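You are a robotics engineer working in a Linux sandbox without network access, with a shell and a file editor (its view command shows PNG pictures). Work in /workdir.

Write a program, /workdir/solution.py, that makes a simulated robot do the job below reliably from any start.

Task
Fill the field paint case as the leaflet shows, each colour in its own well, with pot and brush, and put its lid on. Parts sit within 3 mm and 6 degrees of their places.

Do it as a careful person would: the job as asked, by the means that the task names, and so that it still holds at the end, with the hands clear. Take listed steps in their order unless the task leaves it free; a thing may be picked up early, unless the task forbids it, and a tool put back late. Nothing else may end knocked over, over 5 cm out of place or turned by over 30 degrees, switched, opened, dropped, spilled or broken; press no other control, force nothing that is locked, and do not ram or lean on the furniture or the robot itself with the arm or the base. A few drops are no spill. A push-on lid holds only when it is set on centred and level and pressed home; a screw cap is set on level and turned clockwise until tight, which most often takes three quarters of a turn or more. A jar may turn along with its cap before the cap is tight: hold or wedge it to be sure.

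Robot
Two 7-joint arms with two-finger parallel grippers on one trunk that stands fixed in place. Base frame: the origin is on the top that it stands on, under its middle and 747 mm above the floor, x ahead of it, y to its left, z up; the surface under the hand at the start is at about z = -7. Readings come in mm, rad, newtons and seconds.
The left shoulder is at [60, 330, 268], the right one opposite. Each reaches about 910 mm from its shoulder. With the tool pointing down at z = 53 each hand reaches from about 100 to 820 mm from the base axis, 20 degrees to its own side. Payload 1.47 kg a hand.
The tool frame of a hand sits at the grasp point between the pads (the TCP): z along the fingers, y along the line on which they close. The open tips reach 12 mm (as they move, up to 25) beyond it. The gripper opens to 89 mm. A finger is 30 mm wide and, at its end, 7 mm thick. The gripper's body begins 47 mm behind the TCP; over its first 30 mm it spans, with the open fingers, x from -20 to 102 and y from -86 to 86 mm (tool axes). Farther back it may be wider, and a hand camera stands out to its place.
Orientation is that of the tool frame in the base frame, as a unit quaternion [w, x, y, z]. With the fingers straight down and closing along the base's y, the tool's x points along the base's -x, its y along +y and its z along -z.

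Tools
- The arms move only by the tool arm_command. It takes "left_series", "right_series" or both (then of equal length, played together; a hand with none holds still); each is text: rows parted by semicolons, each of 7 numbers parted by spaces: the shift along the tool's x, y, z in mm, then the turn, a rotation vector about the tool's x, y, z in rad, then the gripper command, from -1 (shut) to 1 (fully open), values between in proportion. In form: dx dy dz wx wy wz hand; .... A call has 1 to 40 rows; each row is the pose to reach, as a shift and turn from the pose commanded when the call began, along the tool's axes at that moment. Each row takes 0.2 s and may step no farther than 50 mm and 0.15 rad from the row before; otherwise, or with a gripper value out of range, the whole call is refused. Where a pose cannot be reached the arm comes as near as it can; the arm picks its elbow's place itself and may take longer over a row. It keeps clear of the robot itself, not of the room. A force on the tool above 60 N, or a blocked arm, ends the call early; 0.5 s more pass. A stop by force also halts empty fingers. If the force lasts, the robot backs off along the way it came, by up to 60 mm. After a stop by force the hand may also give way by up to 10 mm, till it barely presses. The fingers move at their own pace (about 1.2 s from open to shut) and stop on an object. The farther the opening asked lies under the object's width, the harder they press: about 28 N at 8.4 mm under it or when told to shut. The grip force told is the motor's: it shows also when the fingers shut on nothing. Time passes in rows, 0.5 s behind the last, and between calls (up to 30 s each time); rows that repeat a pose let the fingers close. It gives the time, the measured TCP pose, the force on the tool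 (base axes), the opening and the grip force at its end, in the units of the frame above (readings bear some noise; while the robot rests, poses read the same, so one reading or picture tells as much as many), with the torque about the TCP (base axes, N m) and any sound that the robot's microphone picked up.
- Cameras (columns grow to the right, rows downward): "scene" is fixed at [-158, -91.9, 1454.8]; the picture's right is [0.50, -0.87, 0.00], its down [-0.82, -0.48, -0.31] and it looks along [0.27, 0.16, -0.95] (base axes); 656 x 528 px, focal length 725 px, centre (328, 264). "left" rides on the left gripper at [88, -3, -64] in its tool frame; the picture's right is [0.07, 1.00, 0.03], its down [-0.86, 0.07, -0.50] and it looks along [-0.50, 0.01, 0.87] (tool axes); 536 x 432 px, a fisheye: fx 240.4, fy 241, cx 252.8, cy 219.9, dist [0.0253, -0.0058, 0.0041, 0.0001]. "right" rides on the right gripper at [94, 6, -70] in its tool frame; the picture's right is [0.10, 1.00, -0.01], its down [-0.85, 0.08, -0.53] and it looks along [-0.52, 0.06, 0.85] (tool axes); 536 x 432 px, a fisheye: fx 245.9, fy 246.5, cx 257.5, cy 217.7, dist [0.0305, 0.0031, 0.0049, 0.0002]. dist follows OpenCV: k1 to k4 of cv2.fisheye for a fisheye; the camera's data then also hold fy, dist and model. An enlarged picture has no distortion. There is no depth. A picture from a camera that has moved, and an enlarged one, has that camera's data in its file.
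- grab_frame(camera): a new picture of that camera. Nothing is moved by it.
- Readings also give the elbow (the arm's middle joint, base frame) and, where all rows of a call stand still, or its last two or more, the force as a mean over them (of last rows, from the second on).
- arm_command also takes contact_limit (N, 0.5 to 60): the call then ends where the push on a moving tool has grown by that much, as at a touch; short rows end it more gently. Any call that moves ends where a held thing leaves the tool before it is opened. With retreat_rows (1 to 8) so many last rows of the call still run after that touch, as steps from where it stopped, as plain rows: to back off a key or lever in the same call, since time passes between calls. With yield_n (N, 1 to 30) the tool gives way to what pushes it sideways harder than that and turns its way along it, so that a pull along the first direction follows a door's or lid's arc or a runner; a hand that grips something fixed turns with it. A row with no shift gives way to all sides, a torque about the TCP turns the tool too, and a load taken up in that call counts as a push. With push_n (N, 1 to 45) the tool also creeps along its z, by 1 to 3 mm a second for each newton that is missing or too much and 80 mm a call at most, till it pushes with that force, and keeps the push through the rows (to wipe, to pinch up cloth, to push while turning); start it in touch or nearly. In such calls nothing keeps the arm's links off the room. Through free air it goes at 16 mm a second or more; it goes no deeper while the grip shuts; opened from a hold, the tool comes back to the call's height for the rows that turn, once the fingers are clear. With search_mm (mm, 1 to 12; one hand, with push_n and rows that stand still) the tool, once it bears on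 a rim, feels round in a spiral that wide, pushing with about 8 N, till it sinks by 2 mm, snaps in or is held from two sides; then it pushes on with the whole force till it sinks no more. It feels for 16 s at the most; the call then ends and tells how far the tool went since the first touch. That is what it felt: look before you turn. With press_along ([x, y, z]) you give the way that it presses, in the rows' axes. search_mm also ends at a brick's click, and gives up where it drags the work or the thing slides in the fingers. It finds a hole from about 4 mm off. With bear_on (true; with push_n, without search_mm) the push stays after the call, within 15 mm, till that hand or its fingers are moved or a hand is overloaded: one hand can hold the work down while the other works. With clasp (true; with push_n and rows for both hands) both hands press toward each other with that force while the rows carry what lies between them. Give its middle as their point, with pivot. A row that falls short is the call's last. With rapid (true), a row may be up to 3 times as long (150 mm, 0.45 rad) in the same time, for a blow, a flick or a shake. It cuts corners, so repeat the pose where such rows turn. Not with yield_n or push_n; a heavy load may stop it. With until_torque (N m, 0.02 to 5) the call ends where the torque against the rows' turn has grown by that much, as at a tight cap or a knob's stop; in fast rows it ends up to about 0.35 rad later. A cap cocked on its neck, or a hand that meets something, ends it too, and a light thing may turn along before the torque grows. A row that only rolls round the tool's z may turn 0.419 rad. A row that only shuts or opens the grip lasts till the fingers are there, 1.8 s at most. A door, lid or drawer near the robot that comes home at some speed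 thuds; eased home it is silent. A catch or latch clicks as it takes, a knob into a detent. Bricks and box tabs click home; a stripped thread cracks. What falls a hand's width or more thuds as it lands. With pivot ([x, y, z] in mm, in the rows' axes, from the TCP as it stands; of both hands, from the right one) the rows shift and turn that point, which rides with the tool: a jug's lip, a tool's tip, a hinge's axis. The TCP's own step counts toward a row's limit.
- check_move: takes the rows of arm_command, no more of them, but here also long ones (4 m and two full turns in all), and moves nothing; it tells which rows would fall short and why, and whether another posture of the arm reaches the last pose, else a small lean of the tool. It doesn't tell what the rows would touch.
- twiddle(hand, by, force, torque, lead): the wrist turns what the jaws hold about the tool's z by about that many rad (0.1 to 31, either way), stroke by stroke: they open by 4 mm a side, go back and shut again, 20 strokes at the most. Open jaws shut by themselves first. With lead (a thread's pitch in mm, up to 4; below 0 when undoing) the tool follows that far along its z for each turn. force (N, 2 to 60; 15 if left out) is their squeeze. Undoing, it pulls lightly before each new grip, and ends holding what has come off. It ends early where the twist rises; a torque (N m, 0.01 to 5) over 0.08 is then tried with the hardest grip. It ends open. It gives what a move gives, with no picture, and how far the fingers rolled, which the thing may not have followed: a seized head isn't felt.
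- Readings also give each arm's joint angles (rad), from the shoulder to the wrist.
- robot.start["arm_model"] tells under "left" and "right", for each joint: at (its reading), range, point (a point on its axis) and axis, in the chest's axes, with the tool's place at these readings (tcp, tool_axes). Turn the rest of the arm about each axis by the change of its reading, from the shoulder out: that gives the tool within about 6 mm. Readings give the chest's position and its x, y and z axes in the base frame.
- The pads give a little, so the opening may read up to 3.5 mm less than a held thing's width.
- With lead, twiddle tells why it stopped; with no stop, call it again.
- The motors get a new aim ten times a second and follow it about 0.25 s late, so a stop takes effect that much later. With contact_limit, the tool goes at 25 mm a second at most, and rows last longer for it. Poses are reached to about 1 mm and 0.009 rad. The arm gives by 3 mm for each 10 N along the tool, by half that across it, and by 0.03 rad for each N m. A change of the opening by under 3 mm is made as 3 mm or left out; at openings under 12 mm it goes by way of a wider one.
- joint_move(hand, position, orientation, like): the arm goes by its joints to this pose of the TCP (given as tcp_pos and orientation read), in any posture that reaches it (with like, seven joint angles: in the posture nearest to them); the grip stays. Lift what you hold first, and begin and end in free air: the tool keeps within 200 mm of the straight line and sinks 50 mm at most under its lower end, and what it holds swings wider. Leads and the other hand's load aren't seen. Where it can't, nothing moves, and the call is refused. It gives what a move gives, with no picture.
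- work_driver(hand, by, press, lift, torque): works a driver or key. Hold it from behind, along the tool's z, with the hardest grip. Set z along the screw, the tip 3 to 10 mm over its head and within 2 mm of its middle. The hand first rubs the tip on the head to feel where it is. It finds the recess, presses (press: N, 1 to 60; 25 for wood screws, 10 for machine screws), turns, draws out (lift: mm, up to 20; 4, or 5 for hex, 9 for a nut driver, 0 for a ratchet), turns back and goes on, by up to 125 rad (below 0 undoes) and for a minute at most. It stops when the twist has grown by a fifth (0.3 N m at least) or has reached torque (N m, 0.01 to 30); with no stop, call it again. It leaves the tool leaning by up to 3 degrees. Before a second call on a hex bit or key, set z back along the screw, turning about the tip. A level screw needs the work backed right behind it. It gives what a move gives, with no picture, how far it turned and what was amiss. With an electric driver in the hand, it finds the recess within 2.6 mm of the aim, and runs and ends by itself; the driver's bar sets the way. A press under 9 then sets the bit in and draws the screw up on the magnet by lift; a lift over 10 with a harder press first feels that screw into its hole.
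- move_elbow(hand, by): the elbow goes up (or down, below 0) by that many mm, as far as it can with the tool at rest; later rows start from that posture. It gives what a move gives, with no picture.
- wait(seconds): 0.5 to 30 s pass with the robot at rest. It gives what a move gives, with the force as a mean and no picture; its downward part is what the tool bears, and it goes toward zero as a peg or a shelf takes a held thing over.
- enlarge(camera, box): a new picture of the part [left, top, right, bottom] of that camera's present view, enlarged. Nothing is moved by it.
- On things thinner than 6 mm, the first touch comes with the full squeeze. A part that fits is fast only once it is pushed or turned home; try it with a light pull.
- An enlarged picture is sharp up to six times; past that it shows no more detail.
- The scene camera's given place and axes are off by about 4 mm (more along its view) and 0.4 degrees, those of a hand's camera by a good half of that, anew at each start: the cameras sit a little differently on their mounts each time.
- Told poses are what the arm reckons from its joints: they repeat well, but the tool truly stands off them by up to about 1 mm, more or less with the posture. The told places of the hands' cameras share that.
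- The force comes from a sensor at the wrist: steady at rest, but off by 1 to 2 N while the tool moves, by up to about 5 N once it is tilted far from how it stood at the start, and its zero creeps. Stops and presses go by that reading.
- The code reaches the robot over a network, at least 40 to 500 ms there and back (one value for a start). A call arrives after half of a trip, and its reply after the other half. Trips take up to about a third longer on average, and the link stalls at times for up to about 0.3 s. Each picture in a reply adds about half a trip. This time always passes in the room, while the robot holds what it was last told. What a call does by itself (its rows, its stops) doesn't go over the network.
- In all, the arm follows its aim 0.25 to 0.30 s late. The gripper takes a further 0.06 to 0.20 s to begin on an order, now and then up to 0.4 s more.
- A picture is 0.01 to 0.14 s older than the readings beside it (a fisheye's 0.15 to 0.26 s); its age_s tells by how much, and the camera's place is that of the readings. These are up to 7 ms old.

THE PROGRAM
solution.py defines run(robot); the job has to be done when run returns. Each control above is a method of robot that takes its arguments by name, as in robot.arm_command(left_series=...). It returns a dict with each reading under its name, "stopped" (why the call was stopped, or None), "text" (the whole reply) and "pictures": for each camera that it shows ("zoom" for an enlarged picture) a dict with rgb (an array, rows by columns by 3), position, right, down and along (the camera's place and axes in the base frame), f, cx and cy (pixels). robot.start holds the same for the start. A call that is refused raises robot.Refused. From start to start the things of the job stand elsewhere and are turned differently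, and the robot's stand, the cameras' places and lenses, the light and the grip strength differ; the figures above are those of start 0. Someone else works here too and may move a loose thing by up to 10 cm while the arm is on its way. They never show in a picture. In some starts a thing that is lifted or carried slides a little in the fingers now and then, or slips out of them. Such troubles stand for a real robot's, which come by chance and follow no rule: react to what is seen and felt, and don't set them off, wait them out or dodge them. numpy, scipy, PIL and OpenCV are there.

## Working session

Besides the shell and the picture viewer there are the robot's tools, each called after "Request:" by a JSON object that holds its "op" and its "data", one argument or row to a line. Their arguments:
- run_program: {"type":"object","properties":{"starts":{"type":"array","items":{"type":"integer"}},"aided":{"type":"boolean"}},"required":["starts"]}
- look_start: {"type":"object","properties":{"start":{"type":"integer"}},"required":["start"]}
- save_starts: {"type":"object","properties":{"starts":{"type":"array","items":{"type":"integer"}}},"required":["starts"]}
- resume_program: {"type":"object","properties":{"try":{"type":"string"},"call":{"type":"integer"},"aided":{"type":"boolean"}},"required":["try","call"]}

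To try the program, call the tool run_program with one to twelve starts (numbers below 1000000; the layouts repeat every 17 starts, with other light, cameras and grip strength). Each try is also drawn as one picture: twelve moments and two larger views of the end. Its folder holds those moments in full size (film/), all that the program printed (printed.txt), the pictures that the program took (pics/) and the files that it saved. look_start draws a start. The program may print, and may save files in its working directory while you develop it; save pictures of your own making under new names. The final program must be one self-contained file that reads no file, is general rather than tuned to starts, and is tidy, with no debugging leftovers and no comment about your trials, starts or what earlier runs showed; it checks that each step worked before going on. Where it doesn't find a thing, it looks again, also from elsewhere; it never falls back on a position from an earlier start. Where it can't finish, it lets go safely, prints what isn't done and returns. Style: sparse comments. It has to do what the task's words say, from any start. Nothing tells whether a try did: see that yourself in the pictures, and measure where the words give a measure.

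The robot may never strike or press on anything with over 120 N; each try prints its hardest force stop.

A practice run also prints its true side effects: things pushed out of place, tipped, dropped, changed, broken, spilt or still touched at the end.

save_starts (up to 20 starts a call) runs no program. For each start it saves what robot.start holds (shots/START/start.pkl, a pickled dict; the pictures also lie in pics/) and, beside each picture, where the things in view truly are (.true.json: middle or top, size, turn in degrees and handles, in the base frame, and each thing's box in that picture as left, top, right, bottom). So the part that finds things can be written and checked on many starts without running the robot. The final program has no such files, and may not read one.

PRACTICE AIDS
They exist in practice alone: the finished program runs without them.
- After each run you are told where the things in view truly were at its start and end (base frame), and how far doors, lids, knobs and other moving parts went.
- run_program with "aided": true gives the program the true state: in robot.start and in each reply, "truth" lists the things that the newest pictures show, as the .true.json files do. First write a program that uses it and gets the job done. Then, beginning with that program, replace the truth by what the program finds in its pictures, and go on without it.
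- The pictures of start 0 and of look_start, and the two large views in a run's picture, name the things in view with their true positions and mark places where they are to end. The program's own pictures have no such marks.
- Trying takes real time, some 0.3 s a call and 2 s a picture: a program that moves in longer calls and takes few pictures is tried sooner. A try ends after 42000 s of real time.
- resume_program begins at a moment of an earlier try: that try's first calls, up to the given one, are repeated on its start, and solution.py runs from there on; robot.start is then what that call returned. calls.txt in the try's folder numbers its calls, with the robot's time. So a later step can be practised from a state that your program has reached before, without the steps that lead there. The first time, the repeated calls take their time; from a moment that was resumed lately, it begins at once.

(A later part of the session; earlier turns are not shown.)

```bash
cd /workdir; wc -l src/*; cat src/i_job.py
```

```text
   179 src/a_core.py
   186 src/b_view.py
   198 src/c_arm.py
   136 src/d_shapes.py
   195 src/e_find.py
   304 src/f_parts.py
   286 src/g_room.py
   325 src/h_scout.py
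   379 src/i_job.py
  2188 total
# ---------------------------------------------------------------- the job

class Job:
    def __init__(self, robot):
        self.room = Room([Arm(robot, "right"), Arm(robot, "left")])
        self.scout, self.planner = Scout(self.room), Planner(self.room)
        self.pans, self.taken_out, self.bumps = [], [], []
        self.corner_sides = np.array([(1, 1), (-1, -1), (1, -1), (-1, 1)], float)

    def insist(self, step, *arguments):
        """Do a step of the preparation; after trouble, find the case anew and start it over."""
        for _ in range(4):
            try:
                if self.room.case_in_doubt:
                    self.scout.find_case()
                return step(*arguments)
            except Trouble as trouble:
                self.recover(trouble)
                self.room.case_in_doubt = True
        raise GiveUp("the work place cannot be made out")

    def calibrate_both(self):
        room = self.room
        better, other = sorted(room.arms, key=lambda arm: abs(norm((room.case.p - arm.shoulder)[:2]) - 430))
        self.scout.calibrate(better)
        self.scout.calibrate(other, room.scale)

    def prepare(self):
        room, scout = self.room, self.scout
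        self.insist(self.calibrate_both)
        colours, tip_to_pot = self.insist(scout.read_leaflet)
        self.pans = [Pan(number, room.scale, colour) for number, colour in enumerate(colours)]
        room.parts = self.pans + [Brush(room.scale, tip_to_pot), Pot(room.scale), Lid(room.scale)]
        sightings = self.insist(scout.survey)
        costs = [np.minimum(self.colour_costs(seen), 40) - 20 * seen.quality for seen in sightings]
        for found, number in zip(*linear_sum_assignment(np.reshape(costs, (-1, len(WELLS))))):
            scout.record(self.pans[number], sightings[found])
            note("assign", (pan := self.pans[number]).name, pan.pose.p, pan.pose.tilt, sightings[found].quality, sightings[found].colour, pan.colour)

    def colour_costs(self, seen):
        if seen.colour is None:
            return np.full(len(self.pans), 12.0)
        return colour_gaps([seen.colour], [pan.colour for pan in self.pans])[0]

    def could_be(self, part, seen):
        """Whether the sighting is of this part rather than of another pan."""
        if not isinstance(part, Pan):
            return True
        costs = self.colour_costs(seen)
        others = [self.room.place(pan) for pan in self.pans if not pan.lost and pan is not part]
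        taken = any(norm(other.p - seen.pose.p) < 8 for other in others)
        return not taken and costs[self.pans.index(part)] < costs.min() + 4

    def sighting(self, arm, part, give=NEARBY):
        sightings = self.scout.examine(arm, part, part.pose, give)
        return next((seen for seen in sightings if self.could_be(part, seen)), None)

    def believe(self, part, seen):
        if seen is None:
            part.lost = True
            raise Trouble(f"the {part.name} is not where it was")
        self.scout.record(part, seen)

    def see(self, arm, part):
        """Look closely where the part should be."""
        self.believe(part, self.sighting(arm, part))

    def study(self, part):
        """Look at the part aslant, from as many sides as it takes."""
        looks = (self.sighting(arm, part) for arm in self.scout.aslant(part.pose.p, norm(part.high)))
        sightings = list(itertools.islice(filter(None, looks), part.looks))
        self.believe(part, part.crossed(sightings) if sightings else None)

    def look_about(self, target, kinds, look=LOOKS[0]):
        """Gives the parts of these kinds that turn up around the target, at places where none was known."""
        for part, seen in self.scout.scan(np.maximum(target, [100, -2e3, -2e3]), kinds, *look)[1]:
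            seen = self.scout.cross_check(part, seen) if isinstance(part, Pan) else seen
            if seen and isinstance(part, Pan) and not (part.lost and self.could_be(part, seen)):
                part = None if seen.colour is None else self.pans[self.colour_costs(seen).argmin()]
            if seen and part and not part.seated:
                self.scout.record(part, seen)
                yield part

    def search(self, part):
        """Look for a lost part, first near its last place, then over the whole table."""
        room, scout = self.room, self.scout
        last = (part.pose or room.case).at_height(room.board_top).p
        first, second = (sorted(scout.table_places(again), key=lambda place: norm(place - last))
                         for again in (False, True))
        for places, looks in (([last], LOOKS), (first, LOOKS[:1]), (second, LOOKS[1:])):
            if any(part in self.look_about(place, [part], look) for place in places for look in looks):
                return
            if isinstance(part, Pot) and any(scout.find_tumbled(part, place) for place in places):
                return
        raise GiveUp(f"the {part.name} is nowhere to be seen")

    def choose_grip(self, part):
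        barred = []
        for grip in self.planner.grips_for(part):
            arm, tool = grip.arm, part.pose @ grip.tool
            if any(arm is other and tool.near(pose, 8, 8) for other, pose in barred):
                continue
            if self.room.route(arm, tool.backed(HOVER)):
                self.scout.park(self.room.other(arm))
                if all(arm.may_stand(pose, max(grip.width + 24, 50)) for pose in (tool, tool.backed(HOVER))):
                    return grip
            note("no stand", arm.name, grip.cost)
            barred.append((arm, tool))
        part.failed_poses = []
        raise Cramped(f"there is no room to take the {part.name}")

    def make_room(self, part):
        """Take the nearest neighbour of a hemmed-in part away."""
        def gap(other):
            return clearance(blocks(other.boxes, self.room.place(other)), blocks(part.boxes, part.pose))

        others = [other for other in self.room.parts[:-1] if other is not part and not other.lost and gap(other) < 15]
        if others:
            other = min(others, key=gap)
            if other.seated:
                self.taken_out.append(other)
            other.pose, other.seated, other.felt_home = self.room.place(other), False, False
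            self.set_down(self.pick(other))

    def pick(self, part):
        """Take the part; gives the arm that holds it, or None if it sits in its place already."""
        grip = self.choose_grip(part)
        arm, planned = grip.arm, part.pose
        note("grip", part.name, arm.name, grip.cost, grip.width, grip.spread, rel(Pose(R=FINGERS_DOWN), grip.tool))
        part.failed_poses.append((arm, planned @ grip.tool))
        arm.grip(max(grip.width + 24, 50))
        if not self.scout.travel(arm, (planned @ grip.tool).backed(HOVER)):
            raise Trouble(f"there is no way to the {part.name}")
        if not (part.felt_home and part.near_seat(self.room.case, 6, 8)):
            self.see(arm, part)
        elif self.confirm(arm, part):
            return None
        part.pose = part.like(part.pose, planned)
        if not planned.near(part.pose, 8, 8):
            part.failed_poses.pop()
            raise Trouble(f"the {part.name} lies otherwise than it seemed")
        tool = self.planner.corrected(part, grip, planned)
        if tool is None or not arm.can_follow([tool.backed(20), tool]):
            raise Trouble(f"the {arm.name} hand cannot get at the {part.name}")
        arm.opening, part.felt_home = grip.width + 2 * grip.spread, False
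        arm.move(tool.backed(22), tool.backed(22))
        arm.approach(tool)
        arm.grip(0)
        note("gap", arm.gap, arm.force)
        if not part.thickness - 3.5 < arm.gap < grip.width + 3:
            arm.grip(grip.width + 2 * grip.spread)
            raise Trouble(f"the fingers missed the {part.name}")
        part.failed_poses.pop()
        arm.part, arm.held, arm.width = part, grip.tool.inv, grip.width
        arm.move(tool + 6 * Z, tool + HOVER * Z, mm=10)
        return arm

    def see_held(self, arm):
        """Look how the part sits in the fingers. A hand that takes pans too deeply learns to stay higher."""
        part = arm.part
        arm.pause()
        view = arm.look(part.surroundings(arm.pose @ arm.held), masked=False)
        guess = view.tool @ arm.held
        seen = part.fit_held(view, guess, view.tool @ Pose((tip_reach(arm.width) - 4) * Z))
        note("held", part.name, seen.quality, rel(guess, part.like(seen.pose, guess)), arm.gap)
        if seen.quality > part.likely:
            arm.held = view.tool.inv @ part.like(seen.pose, guess)
            if isinstance(part, Pan):
                arm.overreach = np.clip(arm.overreach + np.clip((seen.pose.p - guess.p)[2] / 2, -0.5, 0.8), 0.0, 2.0)
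        if arm.gap < part.thickness - 3.5:
            raise Trouble(f"the {part.name} has slipped out")
        return seen.quality > part.likely and abs(arm.gap - arm.width) < 3.5

    def let_go(self, arm, spread):
        arm.part.pose, arm.part = arm.pose @ arm.held, None
        arm.grip(arm.width + 2 * spread)
        arm.move(arm.aim.backed(10), arm.aim.backed(HOVER), mm=10)
        arm.grip(max(arm.width + 24, 50))

    def set_down(self, arm):
        """Put the held part on a free spot of the board, to take it anew."""
        part = arm.part
        options = self.planner.stopovers(arm, part, arm.held, arm.width)
        tool = next((tool for tool in options if self.scout.travel(arm, tool + 45 * Z)), None)
        if tool is None:
            raise Trouble(f"there is no place to set the {part.name} down")
        note("stopover", tool.p, tool.tilt, (tool @ arm.held).tilt)
        part.failed_poses.append((arm, tool))
        arm.approach(tool + 6 * Z)
        arm.move(tool + -3 * Z, mm=1.5, contact_limit=3)
        part.failed_poses.pop()
        part.stopovers[arm] += 1
        self.let_go(arm, 6.0)

    def seat(self, arm):
        """Carry the held part over its seat and put it in; tells whether it can go in as it is held."""
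        room, part, steady = self.room, arm.part, False
        for _ in range(4):
            seating = self.planner.seating(arm, part, arm.held, arm.width)
            if seating is None:
                break
            place, held, case = room.case @ seating[1], arm.held, room.case
            hover = place @ held.inv @ Pose(part.vantage)
            there = arm.aim.near(hover, 12, 6)
            if steady and there:
                self.insert(arm, place)
                return True
            if not (there or self.scout.travel(arm, hover)) or not self.see_held(arm):
                break
            self.scout.see_case(arm)
            steady = held.near(arm.held, 3, 4) and case.near(room.case, 6, 3)
        return False

    def choose_way_in(self, arm, place):
        """The corners take turns to go first, where the fingers have room by the walls."""
        def spare(way):
            fingers = np.concatenate([blocks(finger_boxes(arm.gap), pose) for pose in way])
            return clearance(fingers, self.room.case_walls(), 0.5)

        self.corner_sides = np.roll(self.corner_sides, 1, 0)
        ways = [[place @ pose @ arm.held.inv for pose in arm.part.way_in(sides)] for sides in self.corner_sides]
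        ways.sort(key=spare, reverse=True)
        return next(filter(arm.can_follow, ways), ways[0])

    def insert(self, arm, place):
        part = arm.part
        entry, *path = self.choose_way_in(arm, place)

        def stands_out():
            foot = corners(part.low, part.high * [1, 1, 0] + part.low * Z)
            return ((place.inv @ arm.pose @ arm.held)(foot) - foot)[:, 2].mean()

        arm.approach(entry)
        arm.move(*path, mm=0.8, degrees=1.5)
        note("insert", part.name, stands_out(), arm.force, rel(place, arm.pose @ arm.held))
        if stands_out() > 1.5:
            arm.move(*[place.spun(yaw) @ place.inv @ path[-1] for yaw in (2, -2, 0)], degrees=0.7)
            note("wiggle", stands_out(), arm.force, rel(place, arm.pose @ arm.held))
        if stands_out() > part.depth - 1.9:
            raise Trouble(f"the {part.name} did not go in")
        for push in part.pushes:
            arm.press(push)
            if stands_out() < 1.5:
                break
        part.felt_home = True
        self.let_go(arm, 2.5)
        self.confirm(arm, part)

    def confirm(self, arm, part):
        """Look whether the part sits in its place."""
        if not isinstance(part, Lid):
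            self.scout.see_case(arm)
        part.pose = part.like(self.room.case @ part.seat, part.pose)
        self.see(arm, part)
        part.seated = part.sits(self.room.case)
        note("SEATED" if part.seated else "ASKEW", part.name, rel(self.room.case @ part.seat, part.like(part.pose, self.room.case @ part.seat)))
        return part.seated

    def recover(self, trouble):
        """Note what has left the fingers, and lift the hands clear."""
        print(f"Trying again: {trouble}")
        note("TROUBLE", str(trouble))
        for arm in self.room.arms:
            if arm.parked:
                continue
            if isinstance(trouble, Bump):
                self.bumps.append(arm.pose.at_height(self.room.board_top).p)
            with suppress(Trouble):
                arm.play([arm.aim] * 4)
            if arm.part and arm.gap < arm.part.thickness - 3.5:
                arm.part.pose, arm.part.lost, arm.part = arm.pose @ arm.held, True, None
            with suppress(Trouble):
                if not arm.back_out() and clearance(arm.body(arm.aim), self.room.keep_out(arm)) < 0:
                    arm.move(arm.aim + 25 * Z if arm.part else arm.aim.backed(25), mm=10)

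    def try_once(self, part, look_first):
        room = self.room
        arm = room.carrier
        if room.case_in_doubt and not (arm and isinstance(part, Lid)):
            with suppress(Trouble):
                self.scout.find_case()
        if arm is None:
            if room.case_in_doubt:
                raise GiveUp("the case is nowhere to be seen")
            while self.bumps:
                list(self.look_about(self.bumps.pop(), room.one_of_each_kind))
            if part.lost:
                self.search(part)
                look_first = not isinstance(part, Pan) and part.pose.tilt < 70
            if look_first:
                self.study(part)
            try:
                arm = self.pick(part)
            except Cramped:
                part.cramps += 1
                if part.cramps % 2 == 0:
                    self.make_room(part)
                part.lost = True
                raise
        if arm and (room.case_in_doubt or not self.seat(arm)):
            self.see_held(arm)
            self.set_down(arm)

    def put_in(self, part):
        try:
            for attempt in range(14):
                if part.seated:
                    return
                try:
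                    self.try_once(part, attempt > 0 or isinstance(part, Brush))
                except Trouble as trouble:
                    self.recover(trouble)
        except GiveUp as reason:
            print(f"Leaving the {part.name} for now: {reason}")
        self.empty_hands()

    def empty_hands(self):
        arm = self.room.carrier
        with suppress(Trouble):
            if arm:
                self.set_down(arm)
        with suppress(Trouble):
            if arm and arm.part:
                arm.move(arm.aim.at_height(self.room.table_top), mm=4.0, contact_limit=3)
        with suppress(Trouble):
            if arm and arm.part:
                self.let_go(arm, 3.0)

    def inspect(self, parts):
        """Look from above whether these parts still sit in their places."""
        room = self.room
        arm = self.scout.face(room.case.p, 190, pitches=(-10, 0, -20, 10, 20, -30))
        if arm is None:
            raise Trouble("no camera gets above the case")
        self.scout.see_case(arm)
        for part in parts:
            part.pose = room.place(part)
            seen = self.sighting(arm, part, RESTING)
            if seen:
                self.scout.record(part, seen)
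            part.seated = bool(seen) and part.sits(room.case)
            note("inspect", part.name, "ok" if part.seated else "ASKEW", rel(room.case @ part.seat, part.like(part.pose, room.case @ part.seat)))

    def work(self):
        self.prepare()
        *contents, lid = self.room.parts
        for last_round in (False, False, False, True):
            for part in contents:
                self.put_in(part)
                while self.taken_out:
                    self.put_in(self.taken_out.pop())
            if not last_round:
                self.insist(self.inspect, [part for part in contents if part.seated])
            if all(part.seated for part in contents):
                self.put_in(lid)
                return

    def finish(self):
        self.empty_hands()
        for arm in self.room.arms:
            with suppress(Trouble):
                self.scout.park(arm)
        missing = [part.name for part in self.room.parts if not part.seated]
        if not self.room.parts:
            print("Not done: nothing has been put into the case.")
        elif missing:
            print("Not done. Not in place: " + ", ".join(missing))
        else:
            print("Done: the case is filled and its lid is on.")


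def run(robot):
    job = Job(robot)
    try:
        job.work()
    except Exception as reason:
        print(f"Stopping: {reason}")
        note("STOPPING", __import__("traceback").format_exc())
    job.finish()
```

View /workdir/runs/044_start104/film.png

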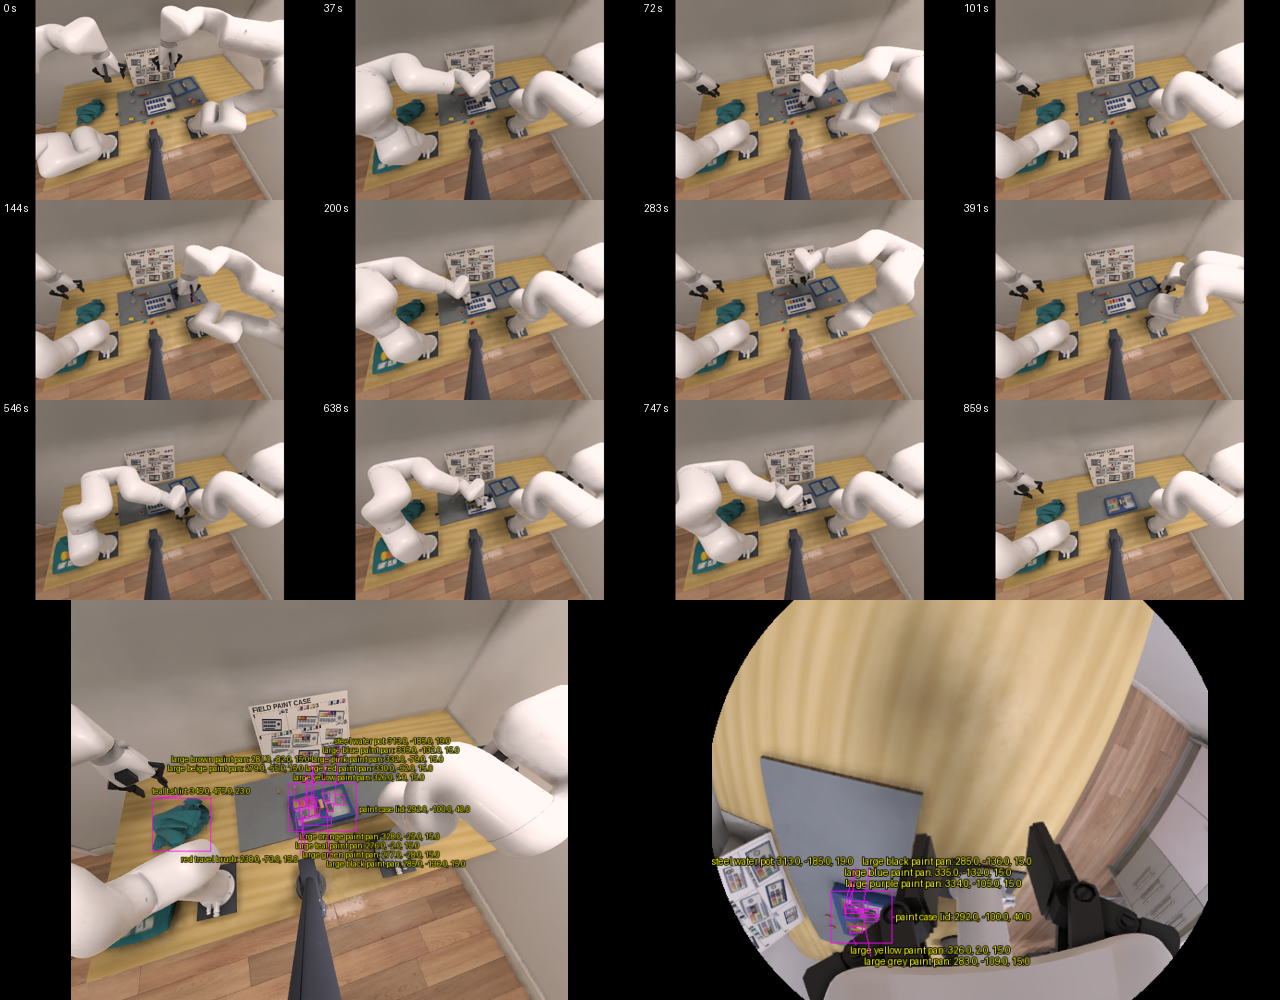

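```bash
cd /workdir; cmp solution.py dev/final_044.py && echo same; tail -60 runs/044_start104/calls.txt | tr '\n' ';'; echo; cat src/c_arm.py
```

```text
same
739 793.9 s enlarge;740 794.2 s enlarge;741 794.5 s enlarge;742 794.8 s enlarge;743 795.2 s enlarge;744 795.5 s enlarge;745 795.9 s enlarge;746 796.2 s enlarge;747 796.6 s enlarge;748 796.9 s enlarge;749 797.3 s enlarge;750 797.6 s enlarge;751 798.0 s enlarge;752 798.3 s enlarge;753 798.6 s check_move;754 798.7 s check_move;755 800.2 s arm_command;756 800.3 s check_move;757 802.9 s joint_move;758 803.0 s check_move;759 806.0 s arm_command;760 806.1 s enlarge;761 806.7 s check_move;762 807.8 s arm_command;763 809.4 s arm_command;764 810.6 s arm_command;765 812.1 s arm_command;766 812.2 s check_move;767 812.4 s check_move;768 815.5 s arm_command;769 816.5 s arm_command;770 816.6 s enlarge;771 816.9 s enlarge;772 817.1 s check_move;773 820.3 s arm_command;774 825.7 s arm_command;775 827.7 s arm_command;776 828.5 s arm_command;777 831.7 s arm_command;778 833.1 s arm_command;779 834.4 s arm_command;780 834.5 s check_move;781 834.6 s check_move;782 836.6 s arm_command;783 837.5 s arm_command;784 837.6 s enlarge;785 837.8 s enlarge;786 838.0 s check_move;787 841.4 s arm_command;788 846.9 s arm_command;789 848.5 s arm_command;790 849.3 s arm_command;791 850.3 s arm_command;792 851.7 s arm_command;793 853.2 s arm_command;794 853.3 s enlarge;795 853.8 s check_move;796 854.7 s arm_command;797 856.1 s joint_move;798 858.7 s joint_move;
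# ---------------------------------------------------------------- the arms

def camera_pose(picture):
    axes = np.array([picture["right"], picture["down"], picture["along"]], float).T
    return Pose(picture["position"], Rotation.from_matrix(axes).as_matrix())


class Arm:
    def __init__(self, robot, name):
        self.robot, self.name = robot, name
        model, chest = robot.start["arm_model"][name], np.array(robot.start["chest position"])
        self.rest, self.limits = np.array(model["at"]), np.array(model["range"])
        self.pivots, self.axes = np.array(model["point"]) + chest, unit(np.array(model["axis"]))
        self.shoulder, self.sense = self.pivots[0], np.sign(self.axes[0, 2])
        self.read(robot.start)
        self.rest_pose = self.aim = self.pose
        self.opening, self.parked, self.way_back = FULL_GAP, False, []
        self.part = self.held = self.width = None
        self.overreach = 0.0
        self.lens = robot.start["pictures"][name]
        self.told_mount = self.mount = self.pose.inv @ camera_pose(self.lens)

    def read(self, reply):
        w, *xyz = reply[self.name + "_orientation"]
        self.pose = Pose(reply[self.name + "_tcp_pos"], Rotation.from_quat([*xyz, w]).as_matrix())
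        self.joints = np.array(reply[self.name + "_joint angles"])
        self.force = np.array(reply[self.name + "_force"])
        self.gap = reply[self.name + "_finger_gap"]

    def forward(self, joints):
        """Tool pose, joint pivots and joint axes at these angles."""
        frame, pivots, axes = Pose(), [], []
        for pivot, axis, angle in zip(self.pivots, self.axes, joints - self.rest):
            pivots.append(frame(pivot))
            axes.append(frame.R @ axis)
            R = turn(axis * angle)
            frame = frame @ Pose(pivot - R @ pivot, R)
        return frame @ self.rest_pose, np.array(pivots), np.array(axes)

    def outward(self, point):
        """The tool's yaw that keeps the wrist mid-range, with the camera away from the shoulder."""
        return bearing(point - self.shoulder) + 180

    def solve(self, goal, margin=0.03):
        """Joint angles for this tool pose with the elbow up, or None."""
        heading = bearing(goal.backed(250).p - self.shoulder)
        roll = wrap(heading + 180 - goal.yaw)
        joints = np.array([self.sense * np.radians(heading), 0, 0, 2.3, 0, 0.85, self.sense * np.radians(roll)])
        moving = [0, 1, 3, 4, 5, 6]
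        for _ in range(25):
            pose, pivots, axes = self.forward(joints)
            miss = np.r_[(goal.p - pose.p) / 300, turn_vector(goal.R @ pose.R.T)]
            if norm(miss) < 1e-3:
                joints[6] = np.radians(wrap(np.degrees(joints[6])))
                inside = (joints > self.limits[:, 0] + margin) & (joints < self.limits[:, 1] - margin)
                return joints if inside.all() and abs(joints[6]) < 2.85 and joints[3] > 0.5 else None
            slopes = np.c_[np.cross(axes, pose.p - pivots) / 300, axes][moving].T
            change = np.linalg.solve(slopes.T @ slopes + 1e-3 * np.eye(6), slopes.T @ miss)
            joints[moving] += change / max(1.0, abs(change).max() / 0.5)
        return None

    def series(self, path, opening=None):
        grip = np.clip(2 * (opening or self.opening) / FULL_GAP - 1, -1, 1)
        rows = [self.aim.inv @ pose for pose in path]
        text = ";".join(" ".join(f"{v:.5f}" for v in (*row.p, *turn_vector(row.R), grip)) for row in rows)
        return {self.name + "_series": text}

    def play(self, path, **options):
        """Run these rows; tells whether a contact limit ended them."""
        for first in range(0, len(path), 40):
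            rows = path[first:first + 40]
            reply = self.robot.arm_command(**self.series(rows), **options)
            self.read(reply)
            stopped = reply["stopped"]
            if stopped and "row's line" in stopped:
                line = [self.aim] + steps(self.aim, rows, 0.2, 1.0)
                self.aim = min(line, key=lambda pose: norm(pose.p - self.pose.p))
                return True
            if stopped or not self.pose.near(rows[-1], 4 + 0.7 * norm(self.force), 4):
                self.aim = self.pose
                raise Trouble(stopped or f"the {self.name} hand fell short")
            self.aim = rows[-1]
        return False

    def move(self, *goals, mm=30.0, degrees=8.0, **options):
        return self.play(steps(self.aim, goals, mm, degrees), **options)

    def approach(self, goal):
        if self.move(goal, mm=5.0, contact_limit=7):
            raise Bump(f"the {self.name} hand met something")

    def press(self, force):
        """Press down with this force, then ease off."""
        self.move(self.aim + -0.7 * force * Z, mm=1.0, contact_limit=max(force - self.force[2], 3.0))
        note("pressed", force, self.pose.p[2], self.force, self.gap)
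        self.move(self.aim.at_height(self.pose.p[2]), mm=3.0)

    def pause(self):
        self.play([self.aim])

    def grip(self, opening):
        self.opening = float(np.clip(opening, 0, FULL_GAP))
        self.pause()

    def body(self, pose):
        """The blocks of the hand and its load."""
        hand = blocks(finger_boxes(self.gap) + HAND_BOXES, pose)
        return np.concatenate([hand, blocks(self.part.boxes, pose @ self.held)]) if self.part else hand

    def can_follow(self, path):
        """Whether the arm gets along these poses, clear of the robot itself."""
        path = path[::-1][::int(np.ceil(len(path) / 40))][::-1]
        try:
            return "fall short" not in self.robot.check_move(**self.series(path))["text"]
        except self.robot.Refused:
            return False

    def may_stand(self, pose, opening=None):
        """Whether any posture brings the tool there, clear of the robot itself."""
        return "no clear posture" not in self.robot.check_move(**self.series([pose], opening))["text"]

    def glide(self, poses, *onward):
        """Go along these poses by rows, if the arm can and gets onward from there; tells whether it went."""
        path = steps(self.aim, poses, mm=35)
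        possible = self.can_follow([*path, *onward])
        if possible:
            self.play(path)
        return possible

    def back_out(self):
        """A hand that went sideways into a narrow place leaves it the way it came."""
        way, self.way_back = self.way_back, []
        return bool(way) and self.glide(way)

    def raise_elbow(self):
        """Rows may leave the elbow swung out, but ways are planned with the elbow up."""
        for _ in range(2):
            if abs(np.sin(self.joints[1]) * np.sin(self.joints[2])) > 0.45:
                with suppress(self.robot.Refused):
                    self.read(self.robot.move_elbow(hand=self.name, by=300))

    def swing(self, goal, joints):
        """Go by the joints, through free air; tells whether there was a way."""
        x, y, z, w = Rotation.from_matrix(goal.R).as_quat().tolist()
        try:
            reply = self.robot.joint_move(hand=self.name, position=goal.p.tolist(),
                                          orientation=[w, x, y, z], like=joints.tolist())
        except self.robot.Refused:
            return False
        self.read(reply)
        self.aim = goal
        if reply["stopped"] or not self.pose.near(goal, 5, 3):
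            self.aim = self.pose
            raise Trouble(reply["stopped"] or f"the {self.name} hand fell short")
        return True

    def station(self, heading, radius, z):
        """A tool pose about the shoulder; the heading counts toward the other arm."""
        place = self.shoulder * [1, 1, 0] + radius * about(Z, self.sense * heading) @ X + z * Z
        return Pose(place, about(Z, self.outward(place)) @ FINGERS_DOWN)

    def front_heading(self, pose):
        """The heading over the open table that is nearest to that of the pose."""
        return np.clip(self.sense * bearing(pose.p - self.shoulder), -60, 45)

    def viewpoint(self, target, distance, yaw, pitch, slant=18.0):
        """The tool pose whose camera has the target at this distance, slant degrees off the tool's axis."""
        R = about(Z, yaw) @ FINGERS_DOWN @ about(Y, pitch)
        return Pose(target - R @ (self.mount.p + distance * about(Y, -slant) @ Z), R)

    def fisheye(self, flat):
        radius = np.maximum(norm(flat), 1e-9)[:, None]
        angle = np.arctan(radius)
        bent = angle * (1 + sum(k * angle ** (2 * n + 2) for n, k in enumerate(self.lens["dist"])))
        return flat * bent / radius * [self.lens["f"], self.lens["fy"]] + [self.lens["cx"], self.lens["cy"]]

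    def look(self, points, masked=True):
        """An enlarged picture that takes in these points, as far as the camera sees them."""
        local = (self.pose @ self.mount).inv(points)
        flat = np.clip(local[:, :2] / np.maximum(local[:, 2:], 1.0), [-1.3, -1.1], [1.3, 0.9])
        middle = (flat.min(0) + flat.max(0)) / 2
        half = np.maximum(np.ptp(flat, axis=0) / 2, 0.2)
        return self.picture(middle - half, middle + half, masked)

    def picture(self, low, high, masked=True):
        a, b, c, d = self.fisheye(corners(low, high))
        rows, columns = self.lens["rgb"].shape[:2]
        box = max(a[0], b[0], 0), max(a[1], c[1], 0), min(c[0], d[0], columns), min(b[1], d[1], rows)
        picture = self.robot.enlarge(camera=self.name, box=[int(round(v)) for v in box])["pictures"]["zoom"]
        tool = camera_pose(picture) @ self.told_mount.inv
        view = View(picture, tool @ self.mount, tool)
        if masked:
            view.hide_boxes(finger_boxes(self.gap) + [PALM_BOX], tool)
        if masked and self.part:
            view.hide_boxes([(self.part.low, self.part.high)], tool @ self.held)
        return view
```

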